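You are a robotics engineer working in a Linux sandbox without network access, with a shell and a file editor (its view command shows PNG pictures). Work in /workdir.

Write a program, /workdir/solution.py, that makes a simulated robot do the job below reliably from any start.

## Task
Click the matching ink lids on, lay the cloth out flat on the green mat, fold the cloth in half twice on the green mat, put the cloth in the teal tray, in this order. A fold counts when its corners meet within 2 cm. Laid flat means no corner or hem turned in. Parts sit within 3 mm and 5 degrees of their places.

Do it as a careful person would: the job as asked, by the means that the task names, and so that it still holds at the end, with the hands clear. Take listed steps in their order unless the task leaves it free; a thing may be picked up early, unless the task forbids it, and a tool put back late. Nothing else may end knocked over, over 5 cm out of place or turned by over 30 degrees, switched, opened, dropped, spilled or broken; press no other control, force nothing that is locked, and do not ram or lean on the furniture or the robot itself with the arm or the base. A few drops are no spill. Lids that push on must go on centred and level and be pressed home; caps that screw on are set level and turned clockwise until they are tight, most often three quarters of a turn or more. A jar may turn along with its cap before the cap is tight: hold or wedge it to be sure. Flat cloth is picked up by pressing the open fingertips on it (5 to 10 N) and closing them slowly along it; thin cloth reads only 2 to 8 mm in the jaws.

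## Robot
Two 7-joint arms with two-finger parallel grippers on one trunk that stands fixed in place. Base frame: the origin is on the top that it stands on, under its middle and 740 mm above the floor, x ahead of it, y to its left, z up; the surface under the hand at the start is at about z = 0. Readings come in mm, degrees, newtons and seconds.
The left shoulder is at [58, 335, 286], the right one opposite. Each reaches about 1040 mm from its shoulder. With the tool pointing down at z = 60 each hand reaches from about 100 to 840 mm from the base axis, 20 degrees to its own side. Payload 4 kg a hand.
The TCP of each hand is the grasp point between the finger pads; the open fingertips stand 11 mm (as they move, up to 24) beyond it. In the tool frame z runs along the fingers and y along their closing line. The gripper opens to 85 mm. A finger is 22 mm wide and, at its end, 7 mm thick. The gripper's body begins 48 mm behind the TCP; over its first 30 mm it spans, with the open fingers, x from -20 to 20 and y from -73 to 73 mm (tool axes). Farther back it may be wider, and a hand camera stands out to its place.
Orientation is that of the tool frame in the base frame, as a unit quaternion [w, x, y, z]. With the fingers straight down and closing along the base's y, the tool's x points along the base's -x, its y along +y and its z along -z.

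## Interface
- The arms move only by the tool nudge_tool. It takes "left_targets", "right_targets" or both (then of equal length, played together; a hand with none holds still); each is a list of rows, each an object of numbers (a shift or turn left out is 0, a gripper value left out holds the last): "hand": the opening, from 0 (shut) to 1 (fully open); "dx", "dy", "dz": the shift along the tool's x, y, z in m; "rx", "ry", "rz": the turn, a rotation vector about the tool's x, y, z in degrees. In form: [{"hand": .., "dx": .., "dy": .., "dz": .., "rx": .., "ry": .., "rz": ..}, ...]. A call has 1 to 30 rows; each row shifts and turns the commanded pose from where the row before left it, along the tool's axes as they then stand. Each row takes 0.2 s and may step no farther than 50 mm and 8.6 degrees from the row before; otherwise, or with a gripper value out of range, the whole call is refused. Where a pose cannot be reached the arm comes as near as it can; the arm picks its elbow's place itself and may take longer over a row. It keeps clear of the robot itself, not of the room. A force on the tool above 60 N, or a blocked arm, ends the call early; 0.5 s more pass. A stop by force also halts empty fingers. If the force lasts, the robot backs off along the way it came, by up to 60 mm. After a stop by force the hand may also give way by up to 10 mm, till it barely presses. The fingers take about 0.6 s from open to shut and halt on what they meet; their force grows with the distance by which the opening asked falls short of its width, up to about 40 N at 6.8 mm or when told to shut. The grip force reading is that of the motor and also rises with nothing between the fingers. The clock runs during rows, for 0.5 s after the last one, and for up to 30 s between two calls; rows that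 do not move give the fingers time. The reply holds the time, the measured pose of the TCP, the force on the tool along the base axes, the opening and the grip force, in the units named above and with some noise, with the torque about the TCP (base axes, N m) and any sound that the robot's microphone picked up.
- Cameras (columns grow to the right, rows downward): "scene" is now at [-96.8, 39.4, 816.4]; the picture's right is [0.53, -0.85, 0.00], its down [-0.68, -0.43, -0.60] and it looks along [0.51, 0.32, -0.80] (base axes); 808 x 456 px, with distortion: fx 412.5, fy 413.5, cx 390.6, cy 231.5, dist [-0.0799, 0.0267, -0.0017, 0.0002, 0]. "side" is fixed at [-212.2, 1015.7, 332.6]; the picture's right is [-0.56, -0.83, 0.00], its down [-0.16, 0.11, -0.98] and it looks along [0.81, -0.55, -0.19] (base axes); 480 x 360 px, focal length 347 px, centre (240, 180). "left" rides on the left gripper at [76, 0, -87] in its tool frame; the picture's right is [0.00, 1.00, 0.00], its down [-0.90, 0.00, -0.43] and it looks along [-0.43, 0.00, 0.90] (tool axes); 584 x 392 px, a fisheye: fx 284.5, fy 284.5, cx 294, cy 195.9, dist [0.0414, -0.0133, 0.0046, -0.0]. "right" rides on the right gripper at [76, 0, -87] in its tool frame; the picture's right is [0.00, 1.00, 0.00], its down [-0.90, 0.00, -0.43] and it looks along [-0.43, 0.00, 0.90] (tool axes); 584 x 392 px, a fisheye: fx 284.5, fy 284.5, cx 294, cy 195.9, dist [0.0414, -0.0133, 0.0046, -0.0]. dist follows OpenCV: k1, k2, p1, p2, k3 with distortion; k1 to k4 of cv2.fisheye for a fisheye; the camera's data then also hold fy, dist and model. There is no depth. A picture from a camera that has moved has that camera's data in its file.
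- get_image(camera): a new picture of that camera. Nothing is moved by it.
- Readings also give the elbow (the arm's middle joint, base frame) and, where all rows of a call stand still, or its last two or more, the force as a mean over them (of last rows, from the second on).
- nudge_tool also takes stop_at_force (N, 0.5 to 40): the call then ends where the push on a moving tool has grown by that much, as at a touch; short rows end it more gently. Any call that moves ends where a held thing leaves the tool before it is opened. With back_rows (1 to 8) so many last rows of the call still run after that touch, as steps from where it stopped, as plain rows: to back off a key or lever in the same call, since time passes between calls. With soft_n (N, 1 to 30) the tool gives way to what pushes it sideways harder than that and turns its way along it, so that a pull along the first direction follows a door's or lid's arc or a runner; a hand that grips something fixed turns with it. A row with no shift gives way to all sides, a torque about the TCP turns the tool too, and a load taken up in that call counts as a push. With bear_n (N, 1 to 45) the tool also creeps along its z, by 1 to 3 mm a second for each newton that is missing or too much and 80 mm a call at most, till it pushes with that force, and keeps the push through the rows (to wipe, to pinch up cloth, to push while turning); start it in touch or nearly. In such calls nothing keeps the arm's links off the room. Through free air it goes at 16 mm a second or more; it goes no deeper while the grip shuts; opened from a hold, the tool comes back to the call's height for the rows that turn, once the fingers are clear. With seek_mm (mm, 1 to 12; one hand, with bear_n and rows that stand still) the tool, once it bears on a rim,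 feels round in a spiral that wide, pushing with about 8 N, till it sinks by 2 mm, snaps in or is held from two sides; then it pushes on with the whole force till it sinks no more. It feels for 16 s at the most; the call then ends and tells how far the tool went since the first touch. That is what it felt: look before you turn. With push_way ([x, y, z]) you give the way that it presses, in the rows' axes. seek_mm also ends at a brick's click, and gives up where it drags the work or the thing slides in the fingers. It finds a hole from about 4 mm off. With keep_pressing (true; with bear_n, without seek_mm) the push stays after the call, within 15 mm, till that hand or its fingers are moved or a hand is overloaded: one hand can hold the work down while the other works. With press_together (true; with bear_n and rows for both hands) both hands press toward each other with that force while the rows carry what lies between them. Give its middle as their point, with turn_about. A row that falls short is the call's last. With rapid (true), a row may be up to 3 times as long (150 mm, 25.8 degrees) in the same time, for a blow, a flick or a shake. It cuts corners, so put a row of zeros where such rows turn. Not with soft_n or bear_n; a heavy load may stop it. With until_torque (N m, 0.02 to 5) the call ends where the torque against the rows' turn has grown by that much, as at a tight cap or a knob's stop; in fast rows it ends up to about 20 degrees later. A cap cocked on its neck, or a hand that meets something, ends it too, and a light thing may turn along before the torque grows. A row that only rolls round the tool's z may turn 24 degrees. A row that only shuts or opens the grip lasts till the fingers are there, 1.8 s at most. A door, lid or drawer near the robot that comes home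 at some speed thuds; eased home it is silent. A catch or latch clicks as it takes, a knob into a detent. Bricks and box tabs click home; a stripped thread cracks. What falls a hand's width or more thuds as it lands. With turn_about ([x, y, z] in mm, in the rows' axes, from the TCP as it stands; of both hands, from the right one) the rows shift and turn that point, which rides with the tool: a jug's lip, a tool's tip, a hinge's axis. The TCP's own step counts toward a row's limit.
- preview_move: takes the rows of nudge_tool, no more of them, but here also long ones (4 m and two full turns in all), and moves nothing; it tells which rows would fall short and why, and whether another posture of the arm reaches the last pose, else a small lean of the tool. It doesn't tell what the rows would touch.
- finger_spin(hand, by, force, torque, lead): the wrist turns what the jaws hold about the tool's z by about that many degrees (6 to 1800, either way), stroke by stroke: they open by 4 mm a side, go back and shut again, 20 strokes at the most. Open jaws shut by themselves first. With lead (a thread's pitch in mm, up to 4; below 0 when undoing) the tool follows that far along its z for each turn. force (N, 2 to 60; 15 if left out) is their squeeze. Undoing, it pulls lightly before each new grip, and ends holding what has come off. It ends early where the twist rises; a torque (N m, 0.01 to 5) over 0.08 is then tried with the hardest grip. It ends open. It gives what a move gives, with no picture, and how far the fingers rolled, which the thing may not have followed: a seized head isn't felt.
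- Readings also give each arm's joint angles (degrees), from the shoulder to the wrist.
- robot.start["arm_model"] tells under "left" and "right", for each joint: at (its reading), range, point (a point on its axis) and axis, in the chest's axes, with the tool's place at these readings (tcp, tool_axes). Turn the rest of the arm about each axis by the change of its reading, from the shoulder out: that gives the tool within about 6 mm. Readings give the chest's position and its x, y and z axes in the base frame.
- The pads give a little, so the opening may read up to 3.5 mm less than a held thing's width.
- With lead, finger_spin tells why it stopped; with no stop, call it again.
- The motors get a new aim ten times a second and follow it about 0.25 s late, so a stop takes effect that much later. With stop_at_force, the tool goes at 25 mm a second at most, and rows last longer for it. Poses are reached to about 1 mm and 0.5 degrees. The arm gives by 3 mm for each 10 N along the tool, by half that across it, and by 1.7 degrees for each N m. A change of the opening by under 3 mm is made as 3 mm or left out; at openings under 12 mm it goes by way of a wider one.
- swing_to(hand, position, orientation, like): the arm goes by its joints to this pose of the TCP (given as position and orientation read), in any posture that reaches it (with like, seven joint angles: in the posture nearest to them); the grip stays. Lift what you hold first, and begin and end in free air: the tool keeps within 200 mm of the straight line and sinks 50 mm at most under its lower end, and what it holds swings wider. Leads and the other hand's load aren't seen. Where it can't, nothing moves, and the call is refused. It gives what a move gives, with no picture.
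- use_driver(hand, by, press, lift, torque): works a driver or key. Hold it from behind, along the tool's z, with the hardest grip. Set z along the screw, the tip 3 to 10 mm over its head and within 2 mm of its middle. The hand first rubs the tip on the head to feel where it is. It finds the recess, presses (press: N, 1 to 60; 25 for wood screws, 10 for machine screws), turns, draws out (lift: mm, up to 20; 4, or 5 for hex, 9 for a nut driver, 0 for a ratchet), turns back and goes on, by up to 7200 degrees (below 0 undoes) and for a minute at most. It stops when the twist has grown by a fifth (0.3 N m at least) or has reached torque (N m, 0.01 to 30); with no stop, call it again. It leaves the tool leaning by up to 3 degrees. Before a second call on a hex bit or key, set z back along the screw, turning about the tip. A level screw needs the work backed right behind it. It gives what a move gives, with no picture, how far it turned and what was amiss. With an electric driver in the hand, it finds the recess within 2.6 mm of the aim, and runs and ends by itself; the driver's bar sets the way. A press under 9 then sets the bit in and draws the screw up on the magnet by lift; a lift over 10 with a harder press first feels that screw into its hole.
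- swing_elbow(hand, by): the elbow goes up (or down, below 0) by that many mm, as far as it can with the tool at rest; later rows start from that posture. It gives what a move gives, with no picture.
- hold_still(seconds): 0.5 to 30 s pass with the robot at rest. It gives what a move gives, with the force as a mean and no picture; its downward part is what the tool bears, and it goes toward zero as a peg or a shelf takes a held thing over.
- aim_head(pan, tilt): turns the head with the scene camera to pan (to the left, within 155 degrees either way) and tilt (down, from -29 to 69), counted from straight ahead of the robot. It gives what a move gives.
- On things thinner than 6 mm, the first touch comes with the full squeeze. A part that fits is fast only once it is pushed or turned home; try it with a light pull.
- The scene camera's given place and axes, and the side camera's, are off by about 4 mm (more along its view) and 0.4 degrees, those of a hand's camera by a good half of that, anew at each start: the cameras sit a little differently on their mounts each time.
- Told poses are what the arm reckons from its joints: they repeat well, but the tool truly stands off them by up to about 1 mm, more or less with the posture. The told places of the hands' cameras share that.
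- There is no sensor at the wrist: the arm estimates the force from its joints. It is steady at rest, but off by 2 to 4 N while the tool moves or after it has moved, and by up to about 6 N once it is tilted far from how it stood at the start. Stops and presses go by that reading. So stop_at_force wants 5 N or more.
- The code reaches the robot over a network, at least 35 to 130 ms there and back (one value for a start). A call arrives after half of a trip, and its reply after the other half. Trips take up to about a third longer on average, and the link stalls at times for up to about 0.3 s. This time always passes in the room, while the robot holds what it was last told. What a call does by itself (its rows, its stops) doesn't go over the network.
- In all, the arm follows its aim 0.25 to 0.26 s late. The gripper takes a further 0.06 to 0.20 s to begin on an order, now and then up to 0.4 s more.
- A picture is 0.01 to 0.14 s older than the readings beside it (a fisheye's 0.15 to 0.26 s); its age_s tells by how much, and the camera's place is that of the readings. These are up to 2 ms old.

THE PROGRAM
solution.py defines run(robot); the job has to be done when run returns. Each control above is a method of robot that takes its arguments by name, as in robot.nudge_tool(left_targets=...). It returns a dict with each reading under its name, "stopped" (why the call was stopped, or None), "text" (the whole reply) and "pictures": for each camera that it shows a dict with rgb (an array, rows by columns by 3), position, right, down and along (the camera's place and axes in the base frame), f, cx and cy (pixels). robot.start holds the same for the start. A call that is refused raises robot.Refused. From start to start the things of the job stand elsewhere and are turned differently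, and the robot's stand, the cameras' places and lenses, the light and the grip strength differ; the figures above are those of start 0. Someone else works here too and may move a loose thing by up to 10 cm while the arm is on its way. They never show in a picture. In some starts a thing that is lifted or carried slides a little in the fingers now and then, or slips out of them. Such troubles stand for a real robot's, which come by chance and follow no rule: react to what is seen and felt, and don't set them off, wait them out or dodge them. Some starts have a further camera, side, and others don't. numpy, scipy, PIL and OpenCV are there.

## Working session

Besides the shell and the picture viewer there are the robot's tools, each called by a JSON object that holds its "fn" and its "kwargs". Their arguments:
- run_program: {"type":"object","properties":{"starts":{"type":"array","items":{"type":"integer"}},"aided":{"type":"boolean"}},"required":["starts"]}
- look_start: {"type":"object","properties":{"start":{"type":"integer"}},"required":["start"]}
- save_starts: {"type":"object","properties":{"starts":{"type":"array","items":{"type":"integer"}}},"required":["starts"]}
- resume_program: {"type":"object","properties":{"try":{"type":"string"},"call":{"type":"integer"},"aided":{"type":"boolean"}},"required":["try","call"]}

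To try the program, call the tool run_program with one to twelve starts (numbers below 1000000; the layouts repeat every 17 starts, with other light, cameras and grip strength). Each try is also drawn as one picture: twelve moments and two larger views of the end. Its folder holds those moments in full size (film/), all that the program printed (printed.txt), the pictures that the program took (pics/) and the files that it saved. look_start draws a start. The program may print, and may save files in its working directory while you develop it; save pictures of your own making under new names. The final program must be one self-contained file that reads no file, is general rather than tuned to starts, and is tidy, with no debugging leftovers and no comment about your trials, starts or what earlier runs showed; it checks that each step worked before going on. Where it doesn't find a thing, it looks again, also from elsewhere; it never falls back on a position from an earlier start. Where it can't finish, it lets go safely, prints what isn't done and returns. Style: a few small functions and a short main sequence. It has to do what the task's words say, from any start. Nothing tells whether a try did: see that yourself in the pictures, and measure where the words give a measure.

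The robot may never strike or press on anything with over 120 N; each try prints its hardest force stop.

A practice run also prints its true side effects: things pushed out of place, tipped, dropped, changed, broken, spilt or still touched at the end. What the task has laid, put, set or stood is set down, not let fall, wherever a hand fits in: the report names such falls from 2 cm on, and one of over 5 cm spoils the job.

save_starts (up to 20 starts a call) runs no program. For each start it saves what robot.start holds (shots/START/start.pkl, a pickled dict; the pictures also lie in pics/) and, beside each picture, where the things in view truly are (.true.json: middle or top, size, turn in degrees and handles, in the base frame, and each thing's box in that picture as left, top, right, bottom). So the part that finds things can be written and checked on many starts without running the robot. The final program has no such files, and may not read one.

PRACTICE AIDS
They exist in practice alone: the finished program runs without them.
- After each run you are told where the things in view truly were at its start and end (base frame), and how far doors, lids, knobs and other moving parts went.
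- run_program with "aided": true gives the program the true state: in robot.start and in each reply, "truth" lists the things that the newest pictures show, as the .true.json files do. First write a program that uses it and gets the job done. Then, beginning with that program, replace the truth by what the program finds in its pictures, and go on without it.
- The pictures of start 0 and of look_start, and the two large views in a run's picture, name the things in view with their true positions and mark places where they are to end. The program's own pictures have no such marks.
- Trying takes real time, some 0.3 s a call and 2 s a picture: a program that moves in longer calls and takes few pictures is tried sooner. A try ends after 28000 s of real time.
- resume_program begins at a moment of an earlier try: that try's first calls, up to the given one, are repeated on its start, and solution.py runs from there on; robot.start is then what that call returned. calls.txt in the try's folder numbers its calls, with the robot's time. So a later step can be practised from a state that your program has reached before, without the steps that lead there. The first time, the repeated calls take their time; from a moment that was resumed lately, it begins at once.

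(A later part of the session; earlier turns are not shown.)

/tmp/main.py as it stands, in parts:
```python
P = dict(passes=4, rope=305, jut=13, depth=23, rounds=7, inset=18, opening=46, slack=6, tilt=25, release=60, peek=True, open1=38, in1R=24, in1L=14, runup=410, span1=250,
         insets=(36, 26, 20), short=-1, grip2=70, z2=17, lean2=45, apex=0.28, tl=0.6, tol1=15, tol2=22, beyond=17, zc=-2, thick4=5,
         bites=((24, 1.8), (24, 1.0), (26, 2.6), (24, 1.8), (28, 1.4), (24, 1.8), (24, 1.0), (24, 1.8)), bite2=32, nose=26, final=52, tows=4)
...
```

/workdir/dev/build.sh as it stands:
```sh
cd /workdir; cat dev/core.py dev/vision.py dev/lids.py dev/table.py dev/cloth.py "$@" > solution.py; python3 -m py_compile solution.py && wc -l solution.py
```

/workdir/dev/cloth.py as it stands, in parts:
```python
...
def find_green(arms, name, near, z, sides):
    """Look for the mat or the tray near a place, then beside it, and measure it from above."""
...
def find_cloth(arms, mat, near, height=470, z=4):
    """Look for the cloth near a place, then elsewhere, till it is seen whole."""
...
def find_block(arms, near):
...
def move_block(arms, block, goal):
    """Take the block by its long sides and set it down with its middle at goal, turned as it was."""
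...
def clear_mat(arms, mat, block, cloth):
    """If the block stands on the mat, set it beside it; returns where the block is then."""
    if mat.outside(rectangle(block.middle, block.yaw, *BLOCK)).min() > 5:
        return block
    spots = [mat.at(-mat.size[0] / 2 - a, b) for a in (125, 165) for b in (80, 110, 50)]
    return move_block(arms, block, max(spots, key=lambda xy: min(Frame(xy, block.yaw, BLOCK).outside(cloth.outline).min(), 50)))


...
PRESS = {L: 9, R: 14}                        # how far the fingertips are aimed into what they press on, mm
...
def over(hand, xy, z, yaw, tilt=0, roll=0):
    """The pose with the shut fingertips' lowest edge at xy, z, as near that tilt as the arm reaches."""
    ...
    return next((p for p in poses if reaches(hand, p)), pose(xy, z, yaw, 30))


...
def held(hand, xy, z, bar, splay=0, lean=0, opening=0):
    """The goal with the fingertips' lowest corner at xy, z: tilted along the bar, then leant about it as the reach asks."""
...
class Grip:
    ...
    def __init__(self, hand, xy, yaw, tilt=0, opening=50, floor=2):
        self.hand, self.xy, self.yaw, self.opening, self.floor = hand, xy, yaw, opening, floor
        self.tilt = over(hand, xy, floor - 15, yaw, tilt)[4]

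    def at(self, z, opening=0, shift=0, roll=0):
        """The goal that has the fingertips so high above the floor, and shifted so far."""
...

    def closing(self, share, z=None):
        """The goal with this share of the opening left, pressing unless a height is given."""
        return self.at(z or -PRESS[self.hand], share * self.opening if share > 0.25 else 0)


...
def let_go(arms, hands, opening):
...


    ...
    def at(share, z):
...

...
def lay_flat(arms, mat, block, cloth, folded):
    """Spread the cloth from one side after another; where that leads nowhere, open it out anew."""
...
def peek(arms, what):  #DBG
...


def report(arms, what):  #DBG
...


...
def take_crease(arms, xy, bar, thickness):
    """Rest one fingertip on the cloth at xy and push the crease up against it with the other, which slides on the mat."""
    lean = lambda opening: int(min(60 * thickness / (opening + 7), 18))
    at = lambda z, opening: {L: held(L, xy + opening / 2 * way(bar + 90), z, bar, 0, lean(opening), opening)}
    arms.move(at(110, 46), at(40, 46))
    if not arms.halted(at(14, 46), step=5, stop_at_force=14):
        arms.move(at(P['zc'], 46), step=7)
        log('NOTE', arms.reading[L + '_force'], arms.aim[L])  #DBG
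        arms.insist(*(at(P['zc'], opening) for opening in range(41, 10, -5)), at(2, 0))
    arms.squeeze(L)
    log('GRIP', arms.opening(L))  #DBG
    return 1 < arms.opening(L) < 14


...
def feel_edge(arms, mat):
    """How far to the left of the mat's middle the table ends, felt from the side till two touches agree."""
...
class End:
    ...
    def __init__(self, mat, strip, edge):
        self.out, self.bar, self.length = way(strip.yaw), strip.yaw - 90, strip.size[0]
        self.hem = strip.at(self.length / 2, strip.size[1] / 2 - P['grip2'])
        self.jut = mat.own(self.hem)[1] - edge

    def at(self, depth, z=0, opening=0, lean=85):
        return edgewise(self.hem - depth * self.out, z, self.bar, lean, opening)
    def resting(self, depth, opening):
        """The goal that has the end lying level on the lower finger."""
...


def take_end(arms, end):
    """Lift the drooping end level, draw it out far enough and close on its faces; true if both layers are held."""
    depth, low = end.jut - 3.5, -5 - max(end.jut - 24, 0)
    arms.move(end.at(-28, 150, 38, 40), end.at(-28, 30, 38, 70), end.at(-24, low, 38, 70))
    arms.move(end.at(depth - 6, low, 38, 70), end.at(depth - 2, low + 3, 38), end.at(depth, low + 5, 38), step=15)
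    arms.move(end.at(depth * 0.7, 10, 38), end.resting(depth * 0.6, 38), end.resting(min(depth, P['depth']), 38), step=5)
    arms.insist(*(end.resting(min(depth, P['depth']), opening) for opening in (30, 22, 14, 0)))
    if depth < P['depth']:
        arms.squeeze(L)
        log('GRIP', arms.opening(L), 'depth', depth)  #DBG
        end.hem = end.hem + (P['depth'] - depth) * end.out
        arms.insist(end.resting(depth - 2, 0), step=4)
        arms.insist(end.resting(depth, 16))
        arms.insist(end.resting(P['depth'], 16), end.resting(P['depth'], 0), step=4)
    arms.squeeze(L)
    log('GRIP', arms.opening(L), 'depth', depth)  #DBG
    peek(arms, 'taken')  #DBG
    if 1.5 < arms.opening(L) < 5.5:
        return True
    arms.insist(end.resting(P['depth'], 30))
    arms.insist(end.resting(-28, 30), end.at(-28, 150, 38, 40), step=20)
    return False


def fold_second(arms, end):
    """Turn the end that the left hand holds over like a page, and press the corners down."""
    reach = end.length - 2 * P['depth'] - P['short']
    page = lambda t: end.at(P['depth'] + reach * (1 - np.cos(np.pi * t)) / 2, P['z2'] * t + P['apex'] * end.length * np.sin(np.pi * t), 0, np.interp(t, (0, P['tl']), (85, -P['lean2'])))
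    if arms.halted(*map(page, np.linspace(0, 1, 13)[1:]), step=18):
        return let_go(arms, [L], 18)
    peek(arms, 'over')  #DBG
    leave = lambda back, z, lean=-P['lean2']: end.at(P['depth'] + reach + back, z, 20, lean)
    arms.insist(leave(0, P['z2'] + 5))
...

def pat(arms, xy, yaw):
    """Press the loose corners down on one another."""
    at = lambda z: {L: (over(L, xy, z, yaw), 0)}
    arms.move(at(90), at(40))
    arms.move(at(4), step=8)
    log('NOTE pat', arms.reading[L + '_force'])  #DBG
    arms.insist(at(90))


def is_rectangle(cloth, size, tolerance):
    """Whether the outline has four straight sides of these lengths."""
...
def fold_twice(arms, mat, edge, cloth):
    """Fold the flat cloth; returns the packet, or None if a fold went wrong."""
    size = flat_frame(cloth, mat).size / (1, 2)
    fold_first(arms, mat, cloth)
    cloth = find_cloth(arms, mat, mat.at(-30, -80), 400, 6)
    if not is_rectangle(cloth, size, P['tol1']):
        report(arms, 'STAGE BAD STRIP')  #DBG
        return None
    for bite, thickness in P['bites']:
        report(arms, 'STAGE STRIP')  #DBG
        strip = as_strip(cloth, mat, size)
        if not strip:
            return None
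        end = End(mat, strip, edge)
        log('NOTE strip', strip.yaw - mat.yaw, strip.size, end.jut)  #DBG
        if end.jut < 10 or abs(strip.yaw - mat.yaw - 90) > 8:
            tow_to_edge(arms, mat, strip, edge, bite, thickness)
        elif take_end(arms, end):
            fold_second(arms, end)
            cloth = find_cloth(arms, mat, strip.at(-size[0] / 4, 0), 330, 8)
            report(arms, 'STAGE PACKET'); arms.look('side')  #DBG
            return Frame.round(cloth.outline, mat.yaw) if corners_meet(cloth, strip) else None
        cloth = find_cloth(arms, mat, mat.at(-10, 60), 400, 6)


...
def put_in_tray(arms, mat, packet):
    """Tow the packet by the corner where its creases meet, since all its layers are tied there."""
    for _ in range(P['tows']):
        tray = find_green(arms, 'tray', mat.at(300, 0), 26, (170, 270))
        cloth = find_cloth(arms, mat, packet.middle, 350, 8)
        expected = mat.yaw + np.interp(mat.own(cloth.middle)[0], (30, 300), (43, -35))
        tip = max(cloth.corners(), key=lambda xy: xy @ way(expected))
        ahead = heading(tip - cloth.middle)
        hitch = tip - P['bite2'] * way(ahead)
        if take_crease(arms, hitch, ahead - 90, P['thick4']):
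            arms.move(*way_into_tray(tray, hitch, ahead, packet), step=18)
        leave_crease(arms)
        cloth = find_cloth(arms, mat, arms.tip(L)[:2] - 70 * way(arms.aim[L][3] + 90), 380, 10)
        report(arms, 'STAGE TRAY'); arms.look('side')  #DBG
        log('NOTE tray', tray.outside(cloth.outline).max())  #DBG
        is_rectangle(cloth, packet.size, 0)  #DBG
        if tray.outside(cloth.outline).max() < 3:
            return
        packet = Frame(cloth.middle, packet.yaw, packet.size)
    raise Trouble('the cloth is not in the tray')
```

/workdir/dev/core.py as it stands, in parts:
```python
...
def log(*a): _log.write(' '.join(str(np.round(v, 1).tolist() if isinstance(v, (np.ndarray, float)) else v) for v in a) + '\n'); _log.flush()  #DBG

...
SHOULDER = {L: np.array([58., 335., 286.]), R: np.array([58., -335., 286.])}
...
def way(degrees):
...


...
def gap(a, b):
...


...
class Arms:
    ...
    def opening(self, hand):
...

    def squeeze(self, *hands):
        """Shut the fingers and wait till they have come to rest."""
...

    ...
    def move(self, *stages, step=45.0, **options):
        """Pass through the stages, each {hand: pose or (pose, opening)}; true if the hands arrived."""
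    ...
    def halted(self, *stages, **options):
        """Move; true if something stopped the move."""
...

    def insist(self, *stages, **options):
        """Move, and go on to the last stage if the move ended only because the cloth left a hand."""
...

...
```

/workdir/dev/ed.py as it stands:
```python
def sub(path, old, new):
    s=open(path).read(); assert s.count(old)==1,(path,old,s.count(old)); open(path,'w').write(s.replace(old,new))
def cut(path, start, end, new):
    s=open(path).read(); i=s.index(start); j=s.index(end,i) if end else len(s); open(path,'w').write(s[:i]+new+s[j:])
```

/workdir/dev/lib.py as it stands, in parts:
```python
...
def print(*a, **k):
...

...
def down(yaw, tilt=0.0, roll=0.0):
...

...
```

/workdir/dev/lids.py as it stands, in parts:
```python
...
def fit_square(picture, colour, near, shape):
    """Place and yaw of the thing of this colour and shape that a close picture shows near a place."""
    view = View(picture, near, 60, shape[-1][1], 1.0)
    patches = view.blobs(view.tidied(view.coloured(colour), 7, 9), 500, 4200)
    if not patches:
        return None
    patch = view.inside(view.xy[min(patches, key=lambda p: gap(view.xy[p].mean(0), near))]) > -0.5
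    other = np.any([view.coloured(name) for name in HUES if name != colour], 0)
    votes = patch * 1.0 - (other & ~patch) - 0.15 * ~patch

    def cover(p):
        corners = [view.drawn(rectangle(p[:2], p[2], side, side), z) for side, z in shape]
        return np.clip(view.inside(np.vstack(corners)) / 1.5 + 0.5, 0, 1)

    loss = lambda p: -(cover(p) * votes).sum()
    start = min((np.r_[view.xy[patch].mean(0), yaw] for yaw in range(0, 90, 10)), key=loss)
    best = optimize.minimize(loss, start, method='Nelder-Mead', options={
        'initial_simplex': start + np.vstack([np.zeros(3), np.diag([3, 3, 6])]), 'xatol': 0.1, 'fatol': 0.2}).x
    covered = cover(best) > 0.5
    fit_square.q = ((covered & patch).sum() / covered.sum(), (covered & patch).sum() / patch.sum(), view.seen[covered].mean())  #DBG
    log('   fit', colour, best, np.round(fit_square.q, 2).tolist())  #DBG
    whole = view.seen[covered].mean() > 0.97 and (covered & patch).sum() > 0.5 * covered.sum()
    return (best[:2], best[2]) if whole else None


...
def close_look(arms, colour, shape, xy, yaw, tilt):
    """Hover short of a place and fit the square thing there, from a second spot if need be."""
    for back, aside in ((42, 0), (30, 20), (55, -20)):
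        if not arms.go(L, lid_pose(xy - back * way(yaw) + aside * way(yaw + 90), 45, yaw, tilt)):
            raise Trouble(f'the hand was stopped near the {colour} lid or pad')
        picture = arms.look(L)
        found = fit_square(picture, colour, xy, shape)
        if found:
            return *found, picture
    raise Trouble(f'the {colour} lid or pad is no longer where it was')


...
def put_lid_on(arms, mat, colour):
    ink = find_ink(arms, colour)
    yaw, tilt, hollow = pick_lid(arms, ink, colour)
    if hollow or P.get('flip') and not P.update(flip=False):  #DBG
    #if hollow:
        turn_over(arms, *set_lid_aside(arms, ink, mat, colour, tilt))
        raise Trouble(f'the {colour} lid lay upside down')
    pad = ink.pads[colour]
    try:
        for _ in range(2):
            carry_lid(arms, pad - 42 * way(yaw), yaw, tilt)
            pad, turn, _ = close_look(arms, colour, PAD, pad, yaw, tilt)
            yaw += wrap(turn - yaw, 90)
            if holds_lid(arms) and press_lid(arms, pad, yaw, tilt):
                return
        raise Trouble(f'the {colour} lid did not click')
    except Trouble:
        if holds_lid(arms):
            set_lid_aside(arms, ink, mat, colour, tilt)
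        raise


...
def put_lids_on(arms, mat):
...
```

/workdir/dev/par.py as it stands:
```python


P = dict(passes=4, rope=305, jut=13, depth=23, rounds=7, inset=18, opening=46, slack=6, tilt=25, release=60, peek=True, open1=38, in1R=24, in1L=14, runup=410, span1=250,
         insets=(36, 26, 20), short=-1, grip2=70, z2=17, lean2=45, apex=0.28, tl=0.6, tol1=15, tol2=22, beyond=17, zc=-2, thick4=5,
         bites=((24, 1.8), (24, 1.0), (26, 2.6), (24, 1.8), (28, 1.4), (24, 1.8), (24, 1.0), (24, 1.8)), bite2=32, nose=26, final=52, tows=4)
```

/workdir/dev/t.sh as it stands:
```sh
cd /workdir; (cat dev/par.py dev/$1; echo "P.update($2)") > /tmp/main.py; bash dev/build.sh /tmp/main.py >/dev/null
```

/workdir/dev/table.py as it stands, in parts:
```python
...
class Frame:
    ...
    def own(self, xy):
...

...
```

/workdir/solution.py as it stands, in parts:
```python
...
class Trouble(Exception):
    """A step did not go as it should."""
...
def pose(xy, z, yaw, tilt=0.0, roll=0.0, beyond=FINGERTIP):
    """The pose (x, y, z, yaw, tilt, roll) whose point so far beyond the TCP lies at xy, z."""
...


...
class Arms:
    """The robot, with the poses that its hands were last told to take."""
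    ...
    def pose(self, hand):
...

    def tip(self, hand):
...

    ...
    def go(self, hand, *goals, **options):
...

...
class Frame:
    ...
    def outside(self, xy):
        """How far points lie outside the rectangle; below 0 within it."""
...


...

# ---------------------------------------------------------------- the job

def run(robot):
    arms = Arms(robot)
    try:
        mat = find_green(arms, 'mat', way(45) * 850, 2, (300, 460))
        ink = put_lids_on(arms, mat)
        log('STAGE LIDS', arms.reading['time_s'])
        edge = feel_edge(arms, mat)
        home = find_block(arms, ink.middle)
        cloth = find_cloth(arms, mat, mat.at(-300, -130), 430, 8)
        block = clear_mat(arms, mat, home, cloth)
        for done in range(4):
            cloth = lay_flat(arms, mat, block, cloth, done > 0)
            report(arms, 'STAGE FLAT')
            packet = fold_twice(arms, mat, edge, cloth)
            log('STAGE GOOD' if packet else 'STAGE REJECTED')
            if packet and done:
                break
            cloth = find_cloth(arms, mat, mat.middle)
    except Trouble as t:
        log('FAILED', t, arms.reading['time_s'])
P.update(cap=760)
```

```bash
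cd /workdir; python3 - <<'E'
import re,glob,numpy as np
for d in sorted(glob.glob('runs/1[012]*_start*'))+sorted(glob.glob('runs/09*_start*')):
    try: lines=open(d+'/log.txt').read().split('\n')
    except: continue
    flat=None
    for l in lines:
        if l.startswith('STAGE FLAT') and '[[' in l:
            flat=np.array(eval(re.search(r'\[\[.*?\]\]',l).group(0)),float); g=None
        elif l.startswith('GRIP [') and flat is not None: g=l
        elif (l.startswith('STAGE STRIP') or l.startswith('STAGE BAD STRIP')) and flat is not None:
            k=np.array(eval(re.search(r'\[\[.*?\]\]',l).group(0)),float)
            ext=np.ptp(flat[:,0])
            if ext>300: print(d[5:], flat.astype(int).tolist(), '->', k.astype(int).tolist(), re.search(r'pairs (\[.*?\])',l).group(1), g)
            flat=None
E
bash dev/s.sh 126
```

```text
121_start14 [[-167, -154, 4], [-168, 117, 3], [138, 118, 3], [147, -154, 7]] -> [[-170, -133, 7], [-162, 108, 3], [145, 103, 4], [146, -141, 7]] [241.0, 244.0] GRIP [(2.4, np.float64(38.0)), (0.0, np.float64(10.0))]
123_start12 [[-164, -163, 4], [-163, 116, 3], [147, 116, 3], [154, -163, 3]] -> [[-217, -131, 1], [-178, -144, 11], [-74, -64, 3], [65, -211, 1]] [42.0, 202.0] GRIP [(2.3, np.float64(38.0)), (4.0, np.float64(10.0))]
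123_start4 [[154, 115, 3], [148, -156, 3], [-167, -150, 4], [-154, 119, 11]] -> [[154, -151, 6], [148, -154, 7], [-166, -153, 10], [-159, -151, 3]] [6.0, 10.0] GRIP [(3.1, np.float64(38.0)), (3.1, np.float64(10.0))]
126_start17 [[147, 115, 3], [150, -161, 3], [-169, -161, 3], [-163, 117, 11]] -> [[147, -151, 3], [147, -150, 5], [-168, -150, 3], [-170, -144, 3]] [2.0, 7.0] GRIP [(2.9, np.float64(38.0)), (2.9, np.float64(10.0))]
126_start18 [[149, 117, 3], [148, -158, 3], [-170, -158, 3], [-164, 117, 3]] -> [[148, -157, 4], [141, -142, 5], [-168, -156, 6], [-169, -155, 5]] [17.0, 1.0] GRIP [(4.0, np.float64(38.0)), (4.8, np.float64(10.0))]
126_start29 [[-162, -156, 3], [-161, 117, 3], [147, 119, 3], [154, -160, 4]] -> [[-164, -146, 3], [-171, -95, 4], [141, -153, 3], [152, -152, 5]] [51.0, 11.0] GRIP [(3.1, np.float64(38.0)), (3.6, np.float64(10.0))]
126_start30 [[149, 117, 3], [148, -156, 20], [-165, -157, 3], [-156, 119, 3]] -> [[142, -153, 7], [141, -151, 18], [-169, -141, 4], [-172, -117, 9]] [11.0, 25.0] GRIP [(4.8, np.float64(38.0)), (4.5, np.float64(11.0))]
== runs/126_start17

  LIDS(89) P[-1,0] g2.4/2.9 P[0,1] g2.4/7.2 lost P[0,-1] g6.4/2.4 s s 
  FLAT(275) g4.0/4.5 V3/4/0 STRIP(309 [7, 7]) jut-296.7@179.7 g2.9 STRIP(333 [7, 5]) jut17.2@91.9 g2.4 g2.4 PACKET(366 17) bey[0.0, 6.9] V4/8/216 REJECTED(366) g4.0 TR rope320 g3.5/6.1 ![210] hem207 P[-1,0] g7.7/2.9 P[0,1] g8.8/4.0 lost P[-1,0] g4.0/2.4 P[0,1] g6.4/2.4 s s 
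  FLAT(675) g2.9/2.9 V10/7/0 STRIP(711 [2, 7]) jut-297.7@180.3 g2.9 STRIP(733 [3, 2]) jut15.6@94.5 g2.4 g2.9 FAILED time cap
== runs/126_start18

  LIDS(88) P[-1,0] g10.8/6.4 P[1,0] g6.4/6.0 lost P[0,1] g4.0/6.4 s 
  FLAT(261) g5.2/3.2 V11/6/0 STRIP(297 [3, 7]) jut-309.4@180.5 g2.8 STRIP(320 [4, 6]) jut21.9@91.2 g2.8 g2.8 PACKET(353 22) bey[0.0, 10.1] V9/16/0 GOOD(353) g5.6 TR rope360 g2.8/3.2 hem243 P[-1,0] g12.0/3.6 P[0,1] g7.6/5.6 s s s s 
  FLAT(611) g4.0/4.8 V10/8/0 STRIP(647 [17, 1]) jut-307.7@179.8 g2.4 STRIP(669 [17, 2]) jut16.9@92.8 g2.8 g2.8 PACKET(702 68) bey[0.0, 0.0] V20/28/578 REJECTED(702) g5.6 TR rope175 g5.2 FAILED time cap
== runs/126_start19
T:the hand was stopped near the blue lid or pad 
  LIDS(89) P[-1,0] g8.8/7.2 P[0,1] g6.7/2.9 s s s s 
  FLAT(297) g3.2/2.9 V4/3/0 STRIP(331 [4, 6]) jut-306.3@179.1 g2.4 STRIP(354 [4, 15]) jut19.2@90.7 g2.4 g2.4 PACKET(388 31) bey[0.0, 1.0] V4/4/0 GOOD(388) g3.2 TR rope351 g4.5/2.9 hem249 P[-1,0] g3.5/5.1 P[0,1] g7.2/1.9 s s s s b s P[0,-1] g3.2/6.1 s s s s FAILED time cap
== runs/126_start21

  LIDS(85) P[-1,0] g4.4/3.2 P[0,1] g2.4/4.4 s s 
  FLAT(252) g3.6/2.8 V3/4/0 STRIP(283 [4, 6]) jut-304.7@180.2 g2.8 STRIP(305 [3, 9]) jut18.1@91.5 g2.4 g2.4 PACKET(337 24) bey[0.0, 14.4] V9/14/0 GOOD(337) g6.8 TR rope276 g4.0 TR rope286 g2.4 TR rope291 g6.0 TR rope286 g2.4 TR rope306 g11.2/4.8 hem9.5 g2.4 TR rope334 g7.2/8.0 hem232 P[-1,0] g7.6/2.8 P[0,-1] g3.6/3.2 s s s s FAILED time cap
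== runs/126_start25

  LIDS(77) P[-1,0] g7.2/6.0 lost P[-1,0] g8.8/2.5 P[0,1] g8.8/6.0 s s s s b s P[0,-1] g6.5/4.5 s s s s 
  FLAT(407) g3.5/4.0 V3/4/0 STRIP(445 [6, 6]) jut-301.2@179.2 g3.2 STRIP(465 [5, 5]) jut18.2@92.0 g2.5 g2.8 PACKET(498 16) bey[0.0, 7.4] V6/8/0 GOOD(498) g5.2 rope186 g3.5 TR rope286 g3.2 TR rope286 g2.0 TR rope318 g11.2/13.2 hem249 g4.5 TR rope344 g8.0/5.2 hem219 P[-1,0] FAILED time cap
== runs/126_start26

  LIDS(85) P[-1,0] g12.3/5.6 P[0,-1] ![106] P[0,1] g10.1/6.4 s s s s b b s P[0,-1] g4.8/5.3 lost s s s s b b s g2.5 TR rope382 g2.8/3.1 lost hem270 P[-1,0] g3.6/3.9 P[0,-1] g2.8/9.2 s s s s s 
  FLAT(703) g3.6/3.6 V2/5/0 STRIP(738 [7, 6]) jut-305.1@180.0 g2.8 FAILED time cap
== runs/126_start27
T:the green lid or pad is no longer where it was 
  LIDS(116) P[-1,0] g9.8/9.4 P[0,1] g2.3/6.2 s s s s b s s 
  FLAT(385) g3.9/3.1 V11/7/0 STRIP(418 [7, 8]) jut-302.2@179.4 g2.7 STRIP(441 [6, 17]) jut17.8@91.2 g2.3 g2.3 PACKET(473 38) bey[0.0, 3.6] V7/6/0 GOOD(473) g4.3 TR rope384 g3.1/2.3 hem250 P[-1,0] g7.4/6.2 P[0,1] ![302] g2.7/2.0 P[-1,0] g4.3/6.6 P[0,-1] g3.1/4.7 s s FAILED time cap
== runs/126_start29
T:the blue lid did not click 
  LIDS(181) P[0,-1] g8.7/2.5 P[0,1] g6.7/7.3 s s s s s 
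  FLAT(393) g3.1/3.6 V12/8/0 STRIP(429 [51, 11]) jut-297.5@179.3 g3.1 STRIP(450 [37, 5]) jut18.8@96.1 g2.0 g2.5 PACKET(483 99) bey[0.0, 0.0] V36/28/884 REJECTED(483) g3.6 TR rope373 g2.8/2.5 hem16. g4.5 TR rope318 g7.6/6.7 hem277 P[-1,0] g4.8/7.6 P[0,1] g7.3/6.7 s s FAILED time cap
== runs/126_start30

  LIDS(77) P[-1,0] g8.8/6.1 P[-1,0] g2.9/5.1 P[1,0] g2.9/6.1 P[0,1] g2.4/6.7 lost g1.6 TR rope355 g9.1/3.2 hem13. g4.8 TR rope391 g7.2/8.0 hem238 P[-1,0] g6.7/2.4 P[0,1] g3.5/6.4 s s 
  FLAT(580) g4.8/4.5 V30/16/63 BAD STRIP(617 [11, 25]) REJECTED(617) g3.5 TR rope349 g2.9/2.9 hem214 P[-1,0] g1.9/2.4 P[1,0] FAILED time cap
== runs/126_start31

  LIDS(82) P[-1,0] g4.4/8.1 P[0,1] g3.3/8.1 ![102] s s 
  FLAT(235) g3.7/2.2 V2/5/0 STRIP(268 [3, 15]) jut-306.7@179.5 g7.0 STRIP(291 [9, 34]) jut21.1@92.8 g3.0 g3.0 PACKET(324 36) bey[2.0, 1.5] V4/7/0 GOOD(324) g5.2 rope201 g7.8 TR rope290 g2.2 TR rope297 g4.4 TR rope265 g3.3 TR rope278 g4.1 TR rope350 g11.8/2.2 hem221 P[-1,0] g7.8/4.1 P[0,1] g3.7/6.3 P[-1,0] g4.8/8.1 P[0,-1] ![341] g0.0/0.0 g8.5 TR FAILED time cap
== runs/126_start32

  LIDS(85) P[-1,0] g2.6/4.3 P[0,1] g4.3/2.6 s s s 
  FLAT(252) g4.3/6.3 V11/8/0 STRIP(285 [6, 10]) jut-297.2@180.0 g2.6 STRIP(308 [2, 11]) jut19.7@92.0 g2.3 g2.3 PACKET(340 7) bey[0.0, 0.0] V6/7/0 GOOD(340) g3.6 TR rope332 g4.0 TR rope325 g5.9/8.2 hem279 P[-1,0] g4.0/2.3 P[0,-1] g6.3/0.0 P[0,1] g4.3/2.3 s s s s b b s P[0,-1] g6.3/0.0 s s s s b b s FAILED time cap
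== runs/126_start33
T:the blue lid did not click T:the blue lid did not click T:the blue lid did not click T:the blue lid did not click T:the blue lid did not click T:the blue lid did not click T:the blue lid did not click T:the blue lid did not click FAILED the blue lid did not click 616.4
```

```bash
cd /workdir; for r in 118 121 123; do bash dev/s.sh $r | grep -o 'PACKET.*TRAY.*' | sed 's/REJECTED.*FLAT//' | cut -c1-250; done; grep -h "NOTE pat" runs/126_*/log.txt | head -20
```

```text
PACKET(280 13) V12/12/0 g3.3 TRAY(311 12) V21/7/0 DONE(311)
PACKET(325 9) V9/10/0 g4.1 ![179] TRAY(346 8) V15/6/0 g4.1 TRAY(377 8) V14/4/0 DONE(396)
PACKET(288 11) V6/7/0 g4.1 TRAY(318 8) V15/4/0 DONE(318)
PACKET(296 24) V15/8/0 g4.0 TRAY(330 19) V12/6/0 DONE(330)
PACKET(338 7) V9/8/0 g6.1 TRAY(369 8) V17/5/0 DONE(369)
PACKET(445 7) bey[0.0, 0.0] V7/5/0 g3.6 TRAY(474 11) V18/7/0 DONE(478)
PACKET(350 17) bey[0.0, 2.2] V7/7/0 g3.6 TRAY(380 11) V10/8/0 DONE(384)
PACKET(451 35) bey[1.1, 0.0] V5/5/83 g2.0 TRAY(481 25) V9/7/83 DONE(503)
PACKET(316 18) bey[6.1, 6.9] V8/10/0 g4.0 TRAY(348 16) V15/5/0 DONE(352)
PACKET(391 9) bey[0.0, 0.0] V7/7/0 g3.9 TRAY(423 14) V12/4/0 DONE(442)
NOTE pat [-1.0, 2.0, 4.8]
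NOTE pat [-2.4, 1.5, 5.2]
NOTE pat [-2.0, 1.8, 3.8]
NOTE pat [-0.7, 0.2, 4.7]
NOTE pat [-1.8, 0.2, 4.4]
NOTE pat [-2.6, -0.8, 8.2]
NOTE pat [-1.5, -1.3, 5.0]
NOTE pat [1.6, -1.3, 1.8]
NOTE pat [0.2, -1.9, 7.0]
NOTE pat [-2.8, 0.4, 6.6]
```

```bash
cd /workdir; for p in 17:210 26:106 27:302 31:102 31:341; do s=${p%:*}; n=${p#*:}; echo "=== $p"; grep -n -B5 -A3 "^\[$n\]" runs/126_start$s/log.txt | cut -c1-420; done
```

```text
=== 17:210
318-SPAN 318.7
319-[207] picture side [[490.0, 399.0, 323.0], [424.0, 327.0, 256.0], [225.0, 151.0, 321.0], [319.0, 270.0, 172.0]] 0.2 359.0
320-PEEK hang [[-204, 61, 323], [-301, 57, 256], [-566, 73, 321], [-416, 91, 172]] pairs [118.0, 213.0] all 363 open 0.2
321-[208] t=432.5 r n=18 p=[472.6, -66.1, 38.8, 45.1, 14.6, 0.1] F=[4.4, 4.2, 1.1] w=3.2 gf=27.9 l n=18 p=[706.7, 163.4, 38.4, 45.1, 15.4, -0.1] F=[-4.1, -3.2, 1.8] w=4.8 gf=27.8 
322-[209] t=433.5 r n=2 p=[474.0, -64.1, 27.4, 45.1, 14.8, -0.2] F=[-0.7, 3.5, 27.3] w=3.2 gf=28.1 l n=2 p=[709.9, 163.0, 28.8, 45.2, 15.6, -0.6] F=[-6.5, -1.6, 15.2] w=4.8 gf=27.2 
323:[210] t=435.9 r n=1 p=[474.0, -62.3, 26.4, 45.5, 15.3, -0.2] F=[-1.6, 0.2, 2.6] w=17.9 gf=0.1 l n=1 p=[710.9, 162.3, 28.8, 45.4, 15.5, -1.0] F=[0.9, 2.9, 0.7] w=17.9 gf=0.1 ['stops so far: 1, the hardest at 60 N', 'stopped in row 1 (right hand): the force on the tool passed its limit at 60 N (the readings are from after the stop); the commanded pose is now the measured one']
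324-   resync right [-3.0, 1.2, 14.7, 0.8, 0.3, -0.2]
325-   resync left [7.5, 1.5, 12.1, 0.6, 0.5, -1.0]
326-[211] t=457.8 r n=7 p=[480.6, -61.5, 15.0, 44.9, 15.1, -0.4] F=[0.8, 0.1, 15.5] w=64.3 gf=6.0 l n=7 p=[705.8, 159.6, 20.1, 44.8, 15.3, 0.0] F=[0.7, 2.9, 10.6] w=62.1 gf=2.7 ['stops so far: 1, the hardest at 60 N']
=== 26:106
152-   side [0.0, 1.0] [75.8, 67.9] 222.3 3.6
153-PASS [0.0, -1.0] [[-516.0, -234.0], [-395.0, -286.0]] 520.0
154-[105] t=178.8 r n=8 p=[458.0, -51.9, 136.4, 19.8, 12.2, 1.0] F=[-2.9, -7.9, -5.9] w=46.5 gf=0.2 l n=8 p=[585.0, 26.4, 157.9, 23.5, 21.4, -1.2] F=[3.0, 9.2, 8.4] w=45.9 gf=0.1 ['left hand out of reach, approached as far as the arm can: row 6 (row 6: the arm would meet the other arm; short by 24.0 mm and 2.0 degrees)', 'right hand out of reach, approached as far as the arm can: row 6 (row 6: the arm would meet the 
155-   resync right [-14.7, -21.2, 63.4, -1.7, -1.8, 1.0]
156-   resync left [-6.5, 10.3, 84.5, 2.0, -2.6, -1.2]
157:[106] t=179.6 r n=8 p=[458.2, -51.5, 136.6, 19.7, 12.5, 1.3] F=[0.0, 0.7, -0.6] w=46.5 gf=0.0 l n=8 p=[584.7, 26.5, 157.5, 23.4, 21.0, -1.4] F=[-0.2, 0.1, -1.0] w=45.9 gf=0.0 ['left hand out of reach, approached as far as the arm can: row 1 (row 1: the arm would meet the other arm; short by 12.0 mm and 0.0 degrees)', 'right hand out of reach, approached as far as the arm can: row 1 (row 1: the arm would meet the 
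158-   resync right [-14.5, -20.8, 127.6, -1.8, -1.5, 1.3]
159-   resync left [-6.8, 10.4, 143.1, 1.9, -3.0, -1.4]
160-[107] t=180.6 r n=1 p=[458.2, -51.6, 136.5, 19.8, 12.4, 1.1] F=[-0.2, 0.3, -0.2] w=50.4 gf=0.0 l n=1 p=[584.6, 26.1, 157.5, 23.4, 21.1, -1.3] F=[-0.4, -1.2, -0.3] w=50.1 gf=0.0 ['stops so far: 1']
=== 27:302
458-   side [0.0, 1.0] [56.8, 84.6] 286.4 3.6
459-PASS [0.0, 1.0] [[-277.0, 7.0], [-521.0, -50.0]] 517.5
460-[300] t=611.2 r n=10 p=[340.2, 92.0, 72.6, 58.2, 13.0, -0.1] F=[0.0, 1.2, 0.7] w=46.4 gf=0.0 l n=10 p=[475.9, 297.2, 72.8, 57.8, 14.9, 0.2] F=[-0.1, 0.1, 0.4] w=46.4 gf=0.1 
461-[301] t=613.1 r n=4 p=[342.2, 95.2, 24.1, 58.2, 13.5, 0.1] F=[-2.8, -2.7, 25.8] w=48.0 gf=6.4 l n=4 p=[476.0, 297.1, 23.6, 58.0, 14.8, 0.6] F=[-3.9, 1.2, 24.6] w=48.4 gf=6.9 
462-NOTE [[-2.8, -2.7, 25.8], [-3.9, 1.2, 24.6]]
463:[302] t=615.5 r n=8 p=[337.1, 99.1, 28.0, 58.0, 13.5, 0.9] F=[-1.9, -0.7, 2.8] w=3.9 gf=2.6 l n=8 p=[475.3, 298.5, 27.5, 58.1, 14.7, 0.7] F=[0.4, -0.2, 2.8] w=3.5 gf=0.1 ['stops so far: 1, the hardest at 60 N', 'stopped in row 8 (right hand): the force on the tool passed its limit at 60 N (the readings are from after the stop); the commanded pose is now the measured one']
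464-   resync right [-3.3, 6.9, 16.1, -0.1, 0.5, 0.9]
465-   resync left [-0.9, 1.6, 10.5, -0.0, -0.3, 0.7]
466-[303] t=616.4 r n=2 p=[337.5, 99.1, 28.1, 58.0, 13.8, 0.8] F=[-1.0, -0.6, 3.1] w=2.7 gf=36.1 l n=2 p=[475.0, 298.6, 27.4, 58.0, 14.7, 0.8] F=[0.2, -0.1, 3.5] w=2.0 gf=35.7 ['stops so far: 1, the hardest at 60 N']
=== 31:102
146-[99] picture side [[854.0, 408.0, 56.0], [655.0, 262.0, 59.0], [671.0, 211.0, 323.0], [851.0, 396.0, 338.0]] 0.1 353.0
147-PEEK hang [[110, -240, 56], [-134, -203, 59], [-158, -250, 323], [100, -247, 338]] pairs [247.0, 259.0] all 379 open 0.1
148-[100] t=168.7 r n=20 p=[387.2, 504.7, 41.7, 63.2, 36.4, -0.7] F=[2.7, 2.1, 0.4] w=3.7 gf=25.2 l n=20 p=[546.5, 673.9, 37.3, 45.0, 14.5, 0.1] F=[-3.4, -4.5, -0.4] w=3.0 gf=5.6 
149-[101] t=169.7 r n=2 p=[385.9, 509.7, 33.3, 63.2, 37.4, -0.4] F=[0.9, 1.4, 11.4] w=4.1 gf=24.8 l n=2 p=[549.0, 676.4, 29.1, 45.1, 15.4, 0.1] F=[-4.7, -3.8, 13.4] w=3.0 gf=6.1 
150-   resync right [2.5, 6.1, 19.4, 0.2, 1.4, -0.4]
151:[102] t=172.8 r n=1 p=[385.5, 507.6, 28.9, 63.0, 37.2, 0.2] F=[-2.8, -0.3, -0.2] w=15.2 gf=0.0 l n=1 p=[550.0, 675.9, 28.7, 45.1, 15.0, -0.0] F=[-1.4, -0.6, 3.6] w=18.9 gf=0.0 ['stops so far: 1', 'stopped in row 1 (right hand): the arm was blocked (hand on something outside); the commanded pose is now the measured one']
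152-   resync right [2.1, 4.0, 15.3, 0.0, 1.2, 0.2]
153-   resync left [0.5, 0.1, 10.0, 0.1, 0.0, -0.0]
154-[103] t=174.8 r n=7 p=[386.5, 507.4, 21.2, 62.8, 36.8, 0.1] F=[-1.5, 1.0, 10.2] w=62.9 gf=1.6 l n=7 p=[552.4, 677.2, 19.0, 45.3, 15.8, -0.1] F=[0.5, -0.6, 9.4] w=64.4 gf=2.7 ['stops so far: 1']
=== 31:341
512-   resync left [-269.9, -121.7, 299.2, 12.6, 11.1, -0.3]
513-[340] t=730.7 r n=20 p=[333.0, -195.9, 238.4, 20.1, 0.3, 0.2] F=[-0.7, -1.3, -0.9] w=46.2 gf=0.0 l n=20 p=[344.0, -63.1, 366.5, 44.6, 25.7, -0.1] F=[0.4, -1.2, -0.9] w=45.9 gf=0.0 ['left hand out of reach, approached as far as the arm can: row 1 (row 1: the arm would meet the other arm; short by 18.0 mm and 1.0 degrees)', 'right hand out of reach, approached as far as the arm can: row 1 (row 1: the arm would meet
514-   resync right [-101.4, -143.2, 229.4, -11.9, -13.7, 0.2]
515-   resync left [-264.9, -119.8, 352.4, 12.6, 10.7, -0.1]
516-NOTE [[-0.7, -1.3, -0.9], [0.4, -1.2, -0.9]]
517:[341] t=731.4 r n=18 p=[333.0, -196.0, 238.5, 20.1, 0.4, 0.2] F=[-0.6, -1.4, -0.9] w=41.1 gf=0.1 l n=18 p=[344.0, -63.0, 366.6, 44.6, 25.7, -0.1] F=[0.2, -1.1, -0.9] w=42.2 gf=0.1 ['left hand out of reach, approached as far as the arm can: row 1 (row 1: the arm would meet the other arm; short by 32.0 mm and 1.0 degrees)', 'right hand out of reach, approached as far as the arm can: row 1 (row 1: the arm would meet
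518-   resync right [-101.4, -143.3, 226.6, -11.9, -13.6, 0.2]
519-   resync left [-264.9, -119.7, 349.6, 12.6, 10.7, -0.1]
520-[342] t=732.8 r n=2 p=[333.0, -196.0, 238.4, 20.1, 0.4, 0.2] F=[-0.7, -1.4, -0.9] w=0.0 gf=13.9 l n=2 p=[344.0, -63.1, 366.5, 44.6, 25.7, -0.1] F=[0.3, -1.2, -0.8] w=0.0 gf=20.3 ['stops so far: 2']
```

```bash
cd /workdir; cp dev/cloth.py dev/cloth_126.py; python3 - <<'E'
exec(open('dev/ed.py').read())
sub('dev/lids.py', """    whole = view.seen[covered].mean() > 0.97 and (covered & patch).sum() > 0.5 * covered.sum()
""", """    whole = view.seen[covered].mean() > 0.97 and (covered & patch).sum() > max(0.5 * covered.sum(), 0.7 * patch.sum())
""")
sub('dev/lids.py', """    for back, aside in ((42, 0), (30, 20), (55, -20)):""", """    for back, aside in ((48, 0), (60, 0), (36, 25), (62, -20)):""")
sub('dev/lids.py', "pad - 42 * way(yaw)", "pad - 48 * way(yaw)")
sub('dev/cloth.py', """        self.tilt = over(hand, xy, floor - 15, yaw, tilt)[4]
""", """        self.tilt = over(hand, xy, floor - 15, yaw, tilt)[4]
        self.press = np.interp(gap(xy, SHOULDER[hand][:2]), (450, 750), (6, PRESS[hand]))
""")
sub('dev/cloth.py', "z or -PRESS[self.hand]", "z or -self.press")
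sub('dev/cloth.py', """        self.jut = mat.own(self.hem)[1] - edge
""", """        self.jut = mat.own(self.hem)[1] - edge
        self.depth = min(self.jut - 3.5, P['depth'])
""")
cut('dev/cloth.py', "def take_end(arms, end):", "def pat(arms", '''def take_end(arms, end):
    """Lift the drooping end level and close on its faces; true if both layers are held."""
    under, low = end.jut - 3.5, -5 - max(end.jut - 24, 0)
    arms.move(end.at(-28, 150, 38, 40), end.at(-28, 30, 38, 70), end.at(-24, low, 38, 70))
    arms.move(end.at(under - 6, low, 38, 70), end.at(under - 2, low + 3, 38), end.at(under, low + 5, 38), step=15)
    arms.move(end.at(under * 0.7, 10, 38), end.resting(under * 0.6, 38), end.resting(end.depth, 38), step=5)
    arms.insist(*(end.resting(end.depth, opening) for opening in (30, 22, 14, 0)))
    arms.squeeze(L)
    log('GRIP', arms.opening(L), 'depth', end.depth)  #DBG
    peek(arms, 'taken')  #DBG
    if 1.5 < arms.opening(L) < 5.5:
        return True
    arms.insist(end.resting(end.depth, 30))
    arms.insist(end.resting(-28, 30), end.at(-28, 150, 38, 40), step=20)
    return False


def fold_second(arms, end):
    """Turn the end that the left hand holds over like a page, and press the corners down."""
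    reach = end.length - 2 * end.depth - P['short']
    page = lambda t: end.at(end.depth + reach * (1 - np.cos(np.pi * t)) / 2, P['z2'] * t + P['apex'] * end.length * np.sin(np.pi * t), 0, np.interp(t, (0, P['tl']), (85, -P['lean2'])))
    if arms.halted(*map(page, np.linspace(0, 1, 13)[1:]), step=18):
        return let_go(arms, [L], 18)
    peek(arms, 'over')  #DBG
    leave = lambda back, z, lean=-P['lean2']: end.at(end.depth + reach + back, z, 20, lean)
    arms.insist(leave(0, P['z2'] + 5))
    arms.insist(leave(36, P['z2'] + 9), leave(42, 120, -30), step=15)
    peek(arms, 'left')  #DBG
    pat(arms, end.hem - (end.length - 18) * end.out + (P['grip2'] - 16) * way(end.bar + 180), end.bar)


''')
sub('dev/cloth.py', "if end.jut < 10 or abs", "if end.jut < 19 or abs")
sub('dev/cloth.py', "    return 1 < arms.opening(L) < 14\n", "    return 1 < arms.opening(L) < 2.5 + 1.8 * thickness\n")
E
grep -n "def cut" -A8 dev/ed.py; grep -n "2.5 + 1.8" dev/cloth.py; grep -h "fit " runs/126_start1[789]/log.txt runs/126_start2[1569]/log.txt| awk '{print $(NF-2),$(NF-1),$NF}' | sort -k2 | head -20
```

```text
3:def cut(path, start, end, new):
4-    s=open(path).read(); i=s.index(start); j=s.index(end,i) if end else len(s); open(path,'w').write(s[:i]+new+s[j:])
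487:    return 1 < arms.opening(L) < 2.5 + 1.8 * thickness
[1.0, 0.42, 1.0]
[1.0, 0.42, 1.0]
[0.99, 0.94, 1.0]
[0.99, 0.94, 1.0]
[0.99, 0.96, 1.0]
[0.98, 0.97, 1.0]
[0.92, 0.98, 1.0]
[0.93, 0.98, 1.0]
[0.94, 0.98, 1.0]
[0.96, 0.98, 1.0]
[0.89, 0.99, 1.0]
[0.92, 0.99, 1.0]
[0.92, 0.99, 1.0]
[0.93, 0.99, 1.0]
[0.93, 0.99, 1.0]
[0.94, 0.99, 1.0]
[0.95, 0.99, 1.0]
[0.95, 0.99, 1.0]
[0.96, 0.99, 1.0]
[0.96, 0.99, 1.0]
```

```bash
cd /workdir; sed -i 's/< 2.5 + 1.8 \* thickness/< 4 + 1.2 * thickness/' dev/cloth.py; python3 - <<'E'
import glob,re
n=0
for f in sorted(glob.glob('runs/*/log.txt')):
    w=None
    for l in open(f):
        m=re.search(r' w=([\d.]+)',l)
        if m: w=float(m.group(1))
        if l.startswith('   fit'):
            try: q=eval(l[l.rindex('['):])
            except: continue
            n+=1
            if len(q)==3 and q[1]<0.8: print(f[5:-8],l.split()[1],q,'held' if w and w<45 else 'pick')
print(n)
E
```

```text
118_start12 red [1.0, 0.36, 1.0] held
126_start27 red [1.0, 0.38, 1.0] held
126_start29 blue [1.0, 0.42, 1.0] held
126_start29 blue [1.0, 0.42, 1.0] held
126_start33 blue [1.0, 0.41, 1.0] held
126_start33 blue [1.0, 0.42, 1.0] held
126_start33 blue [1.0, 0.41, 1.0] held
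126_start33 blue [1.0, 0.42, 1.0] held
126_start33 blue [0.93, 0.75, 1.0] held
126_start33 blue [1.0, 0.42, 1.0] held
126_start33 blue [0.92, 0.78, 1.0] held
126_start33 blue [1.0, 0.42, 1.0] held
126_start33 blue [1.0, 0.42, 1.0] held
126_start33 blue [1.0, 0.42, 1.0] held
659
```

```bash
cd /workdir; python3 - <<'E'
exec(open('dev/ed.py').read())
sub('dev/lids.py', "0.7 * patch.sum()", "0.8 * patch.sum()")
sub('dev/par.py', "jut=13", "jut=21")
sub('dev/par.py', "short=-1, grip2=70", "short=2, grip2=64")
sub('dev/par.py', "apex=0.28, tl=0.6", "apex=0.37, tl=0.9")
sub('dev/cloth.py', '''    """Tow the packet by the corner where its creases meet, since all its layers are tied there."""
''', '''    """Tow the packet by the corner where its creases meet, since all its layers are tied there; true if it stays folded."""
''')
sub('dev/cloth.py', '''        is_rectangle(cloth, packet.size, 0)  #DBG
        if tray.outside(cloth.outline).max() < 3:
            return
''', '''        if not is_rectangle(cloth, packet.size, 32):
            return False
        if tray.outside(cloth.outline).max() < 3:
            return True
''')
open('dev/m5.py','w').write('''

# ---------------------------------------------------------------- the job

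def fold_and_stow(arms, mat, block):
    """Lay the cloth flat, fold it and put it in the tray, beginning anew where a fold goes wrong."""
    edge = feel_edge(arms, mat)
    cloth = find_cloth(arms, mat, mat.at(-300, -130), 430, 8)
    block = clear_mat(arms, mat, block, cloth)
    for done in range(5):
        cloth = lay_flat(arms, mat, block, cloth, done > 0)
        report(arms, 'STAGE FLAT')  #DBG
        packet = fold_twice(arms, mat, edge, cloth)
        if packet and put_in_tray(arms, mat, packet):
            return block
        log('STAGE REJECTED')  #DBG
        cloth = find_cloth(arms, mat, mat.middle)
    raise Trouble('the corners of the folds do not meet')


def stand_back(arms):
    """Set down whatever a hand still holds, and raise both hands."""
    for hand in SHOULDER:
        arms.aim[hand] = arms.pose(hand)
        if arms.opening(hand) > 1 and arms.reading[hand + '_finger_force'] > 10:
            arms.go(hand, arms.aim[hand] - [0, 0, arms.tip(hand)[2] - 2, 0, 0, 0], step=10, stop_at_force=8)
        let_go(arms, [hand], 70)


def run(robot):
    arms = Arms(robot)
    undone = ['the lids are not all on', 'the cloth is not folded in the tray', 'the ink pads may be out of place']
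    try:
        mat = find_green(arms, 'mat', way(45) * 850, 2, (300, 460))
        home = find_block(arms, put_lids_on(arms, mat).middle)
        log('STAGE LIDS', arms.reading['time_s'])  #DBG
        undone.pop(0)
        block = fold_and_stow(arms, mat, home)
        undone.pop(0)
        block = find_block(arms, block.middle)
        if gap(block.middle, home.middle) > 30:
            move_block(arms, block, home.middle)
        log('STAGE DONE', arms.reading['time_s'])  #DBG
    except (Trouble, robot.Refused) as trouble:
        log('FAILED', trouble, arms.reading['time_s'])  #DBG
        stand_back(arms)
        print(f'Not done, as {trouble}:', '; '.join(undone))
''')
E
bash dev/t.sh m5.py "cap=780"; python3 -m pyflakes solution.py 2>/dev/null | head; python3 -c "import ast;ast.parse(open('/workdir/solution.py').read())"
```

```text
(no output)
```

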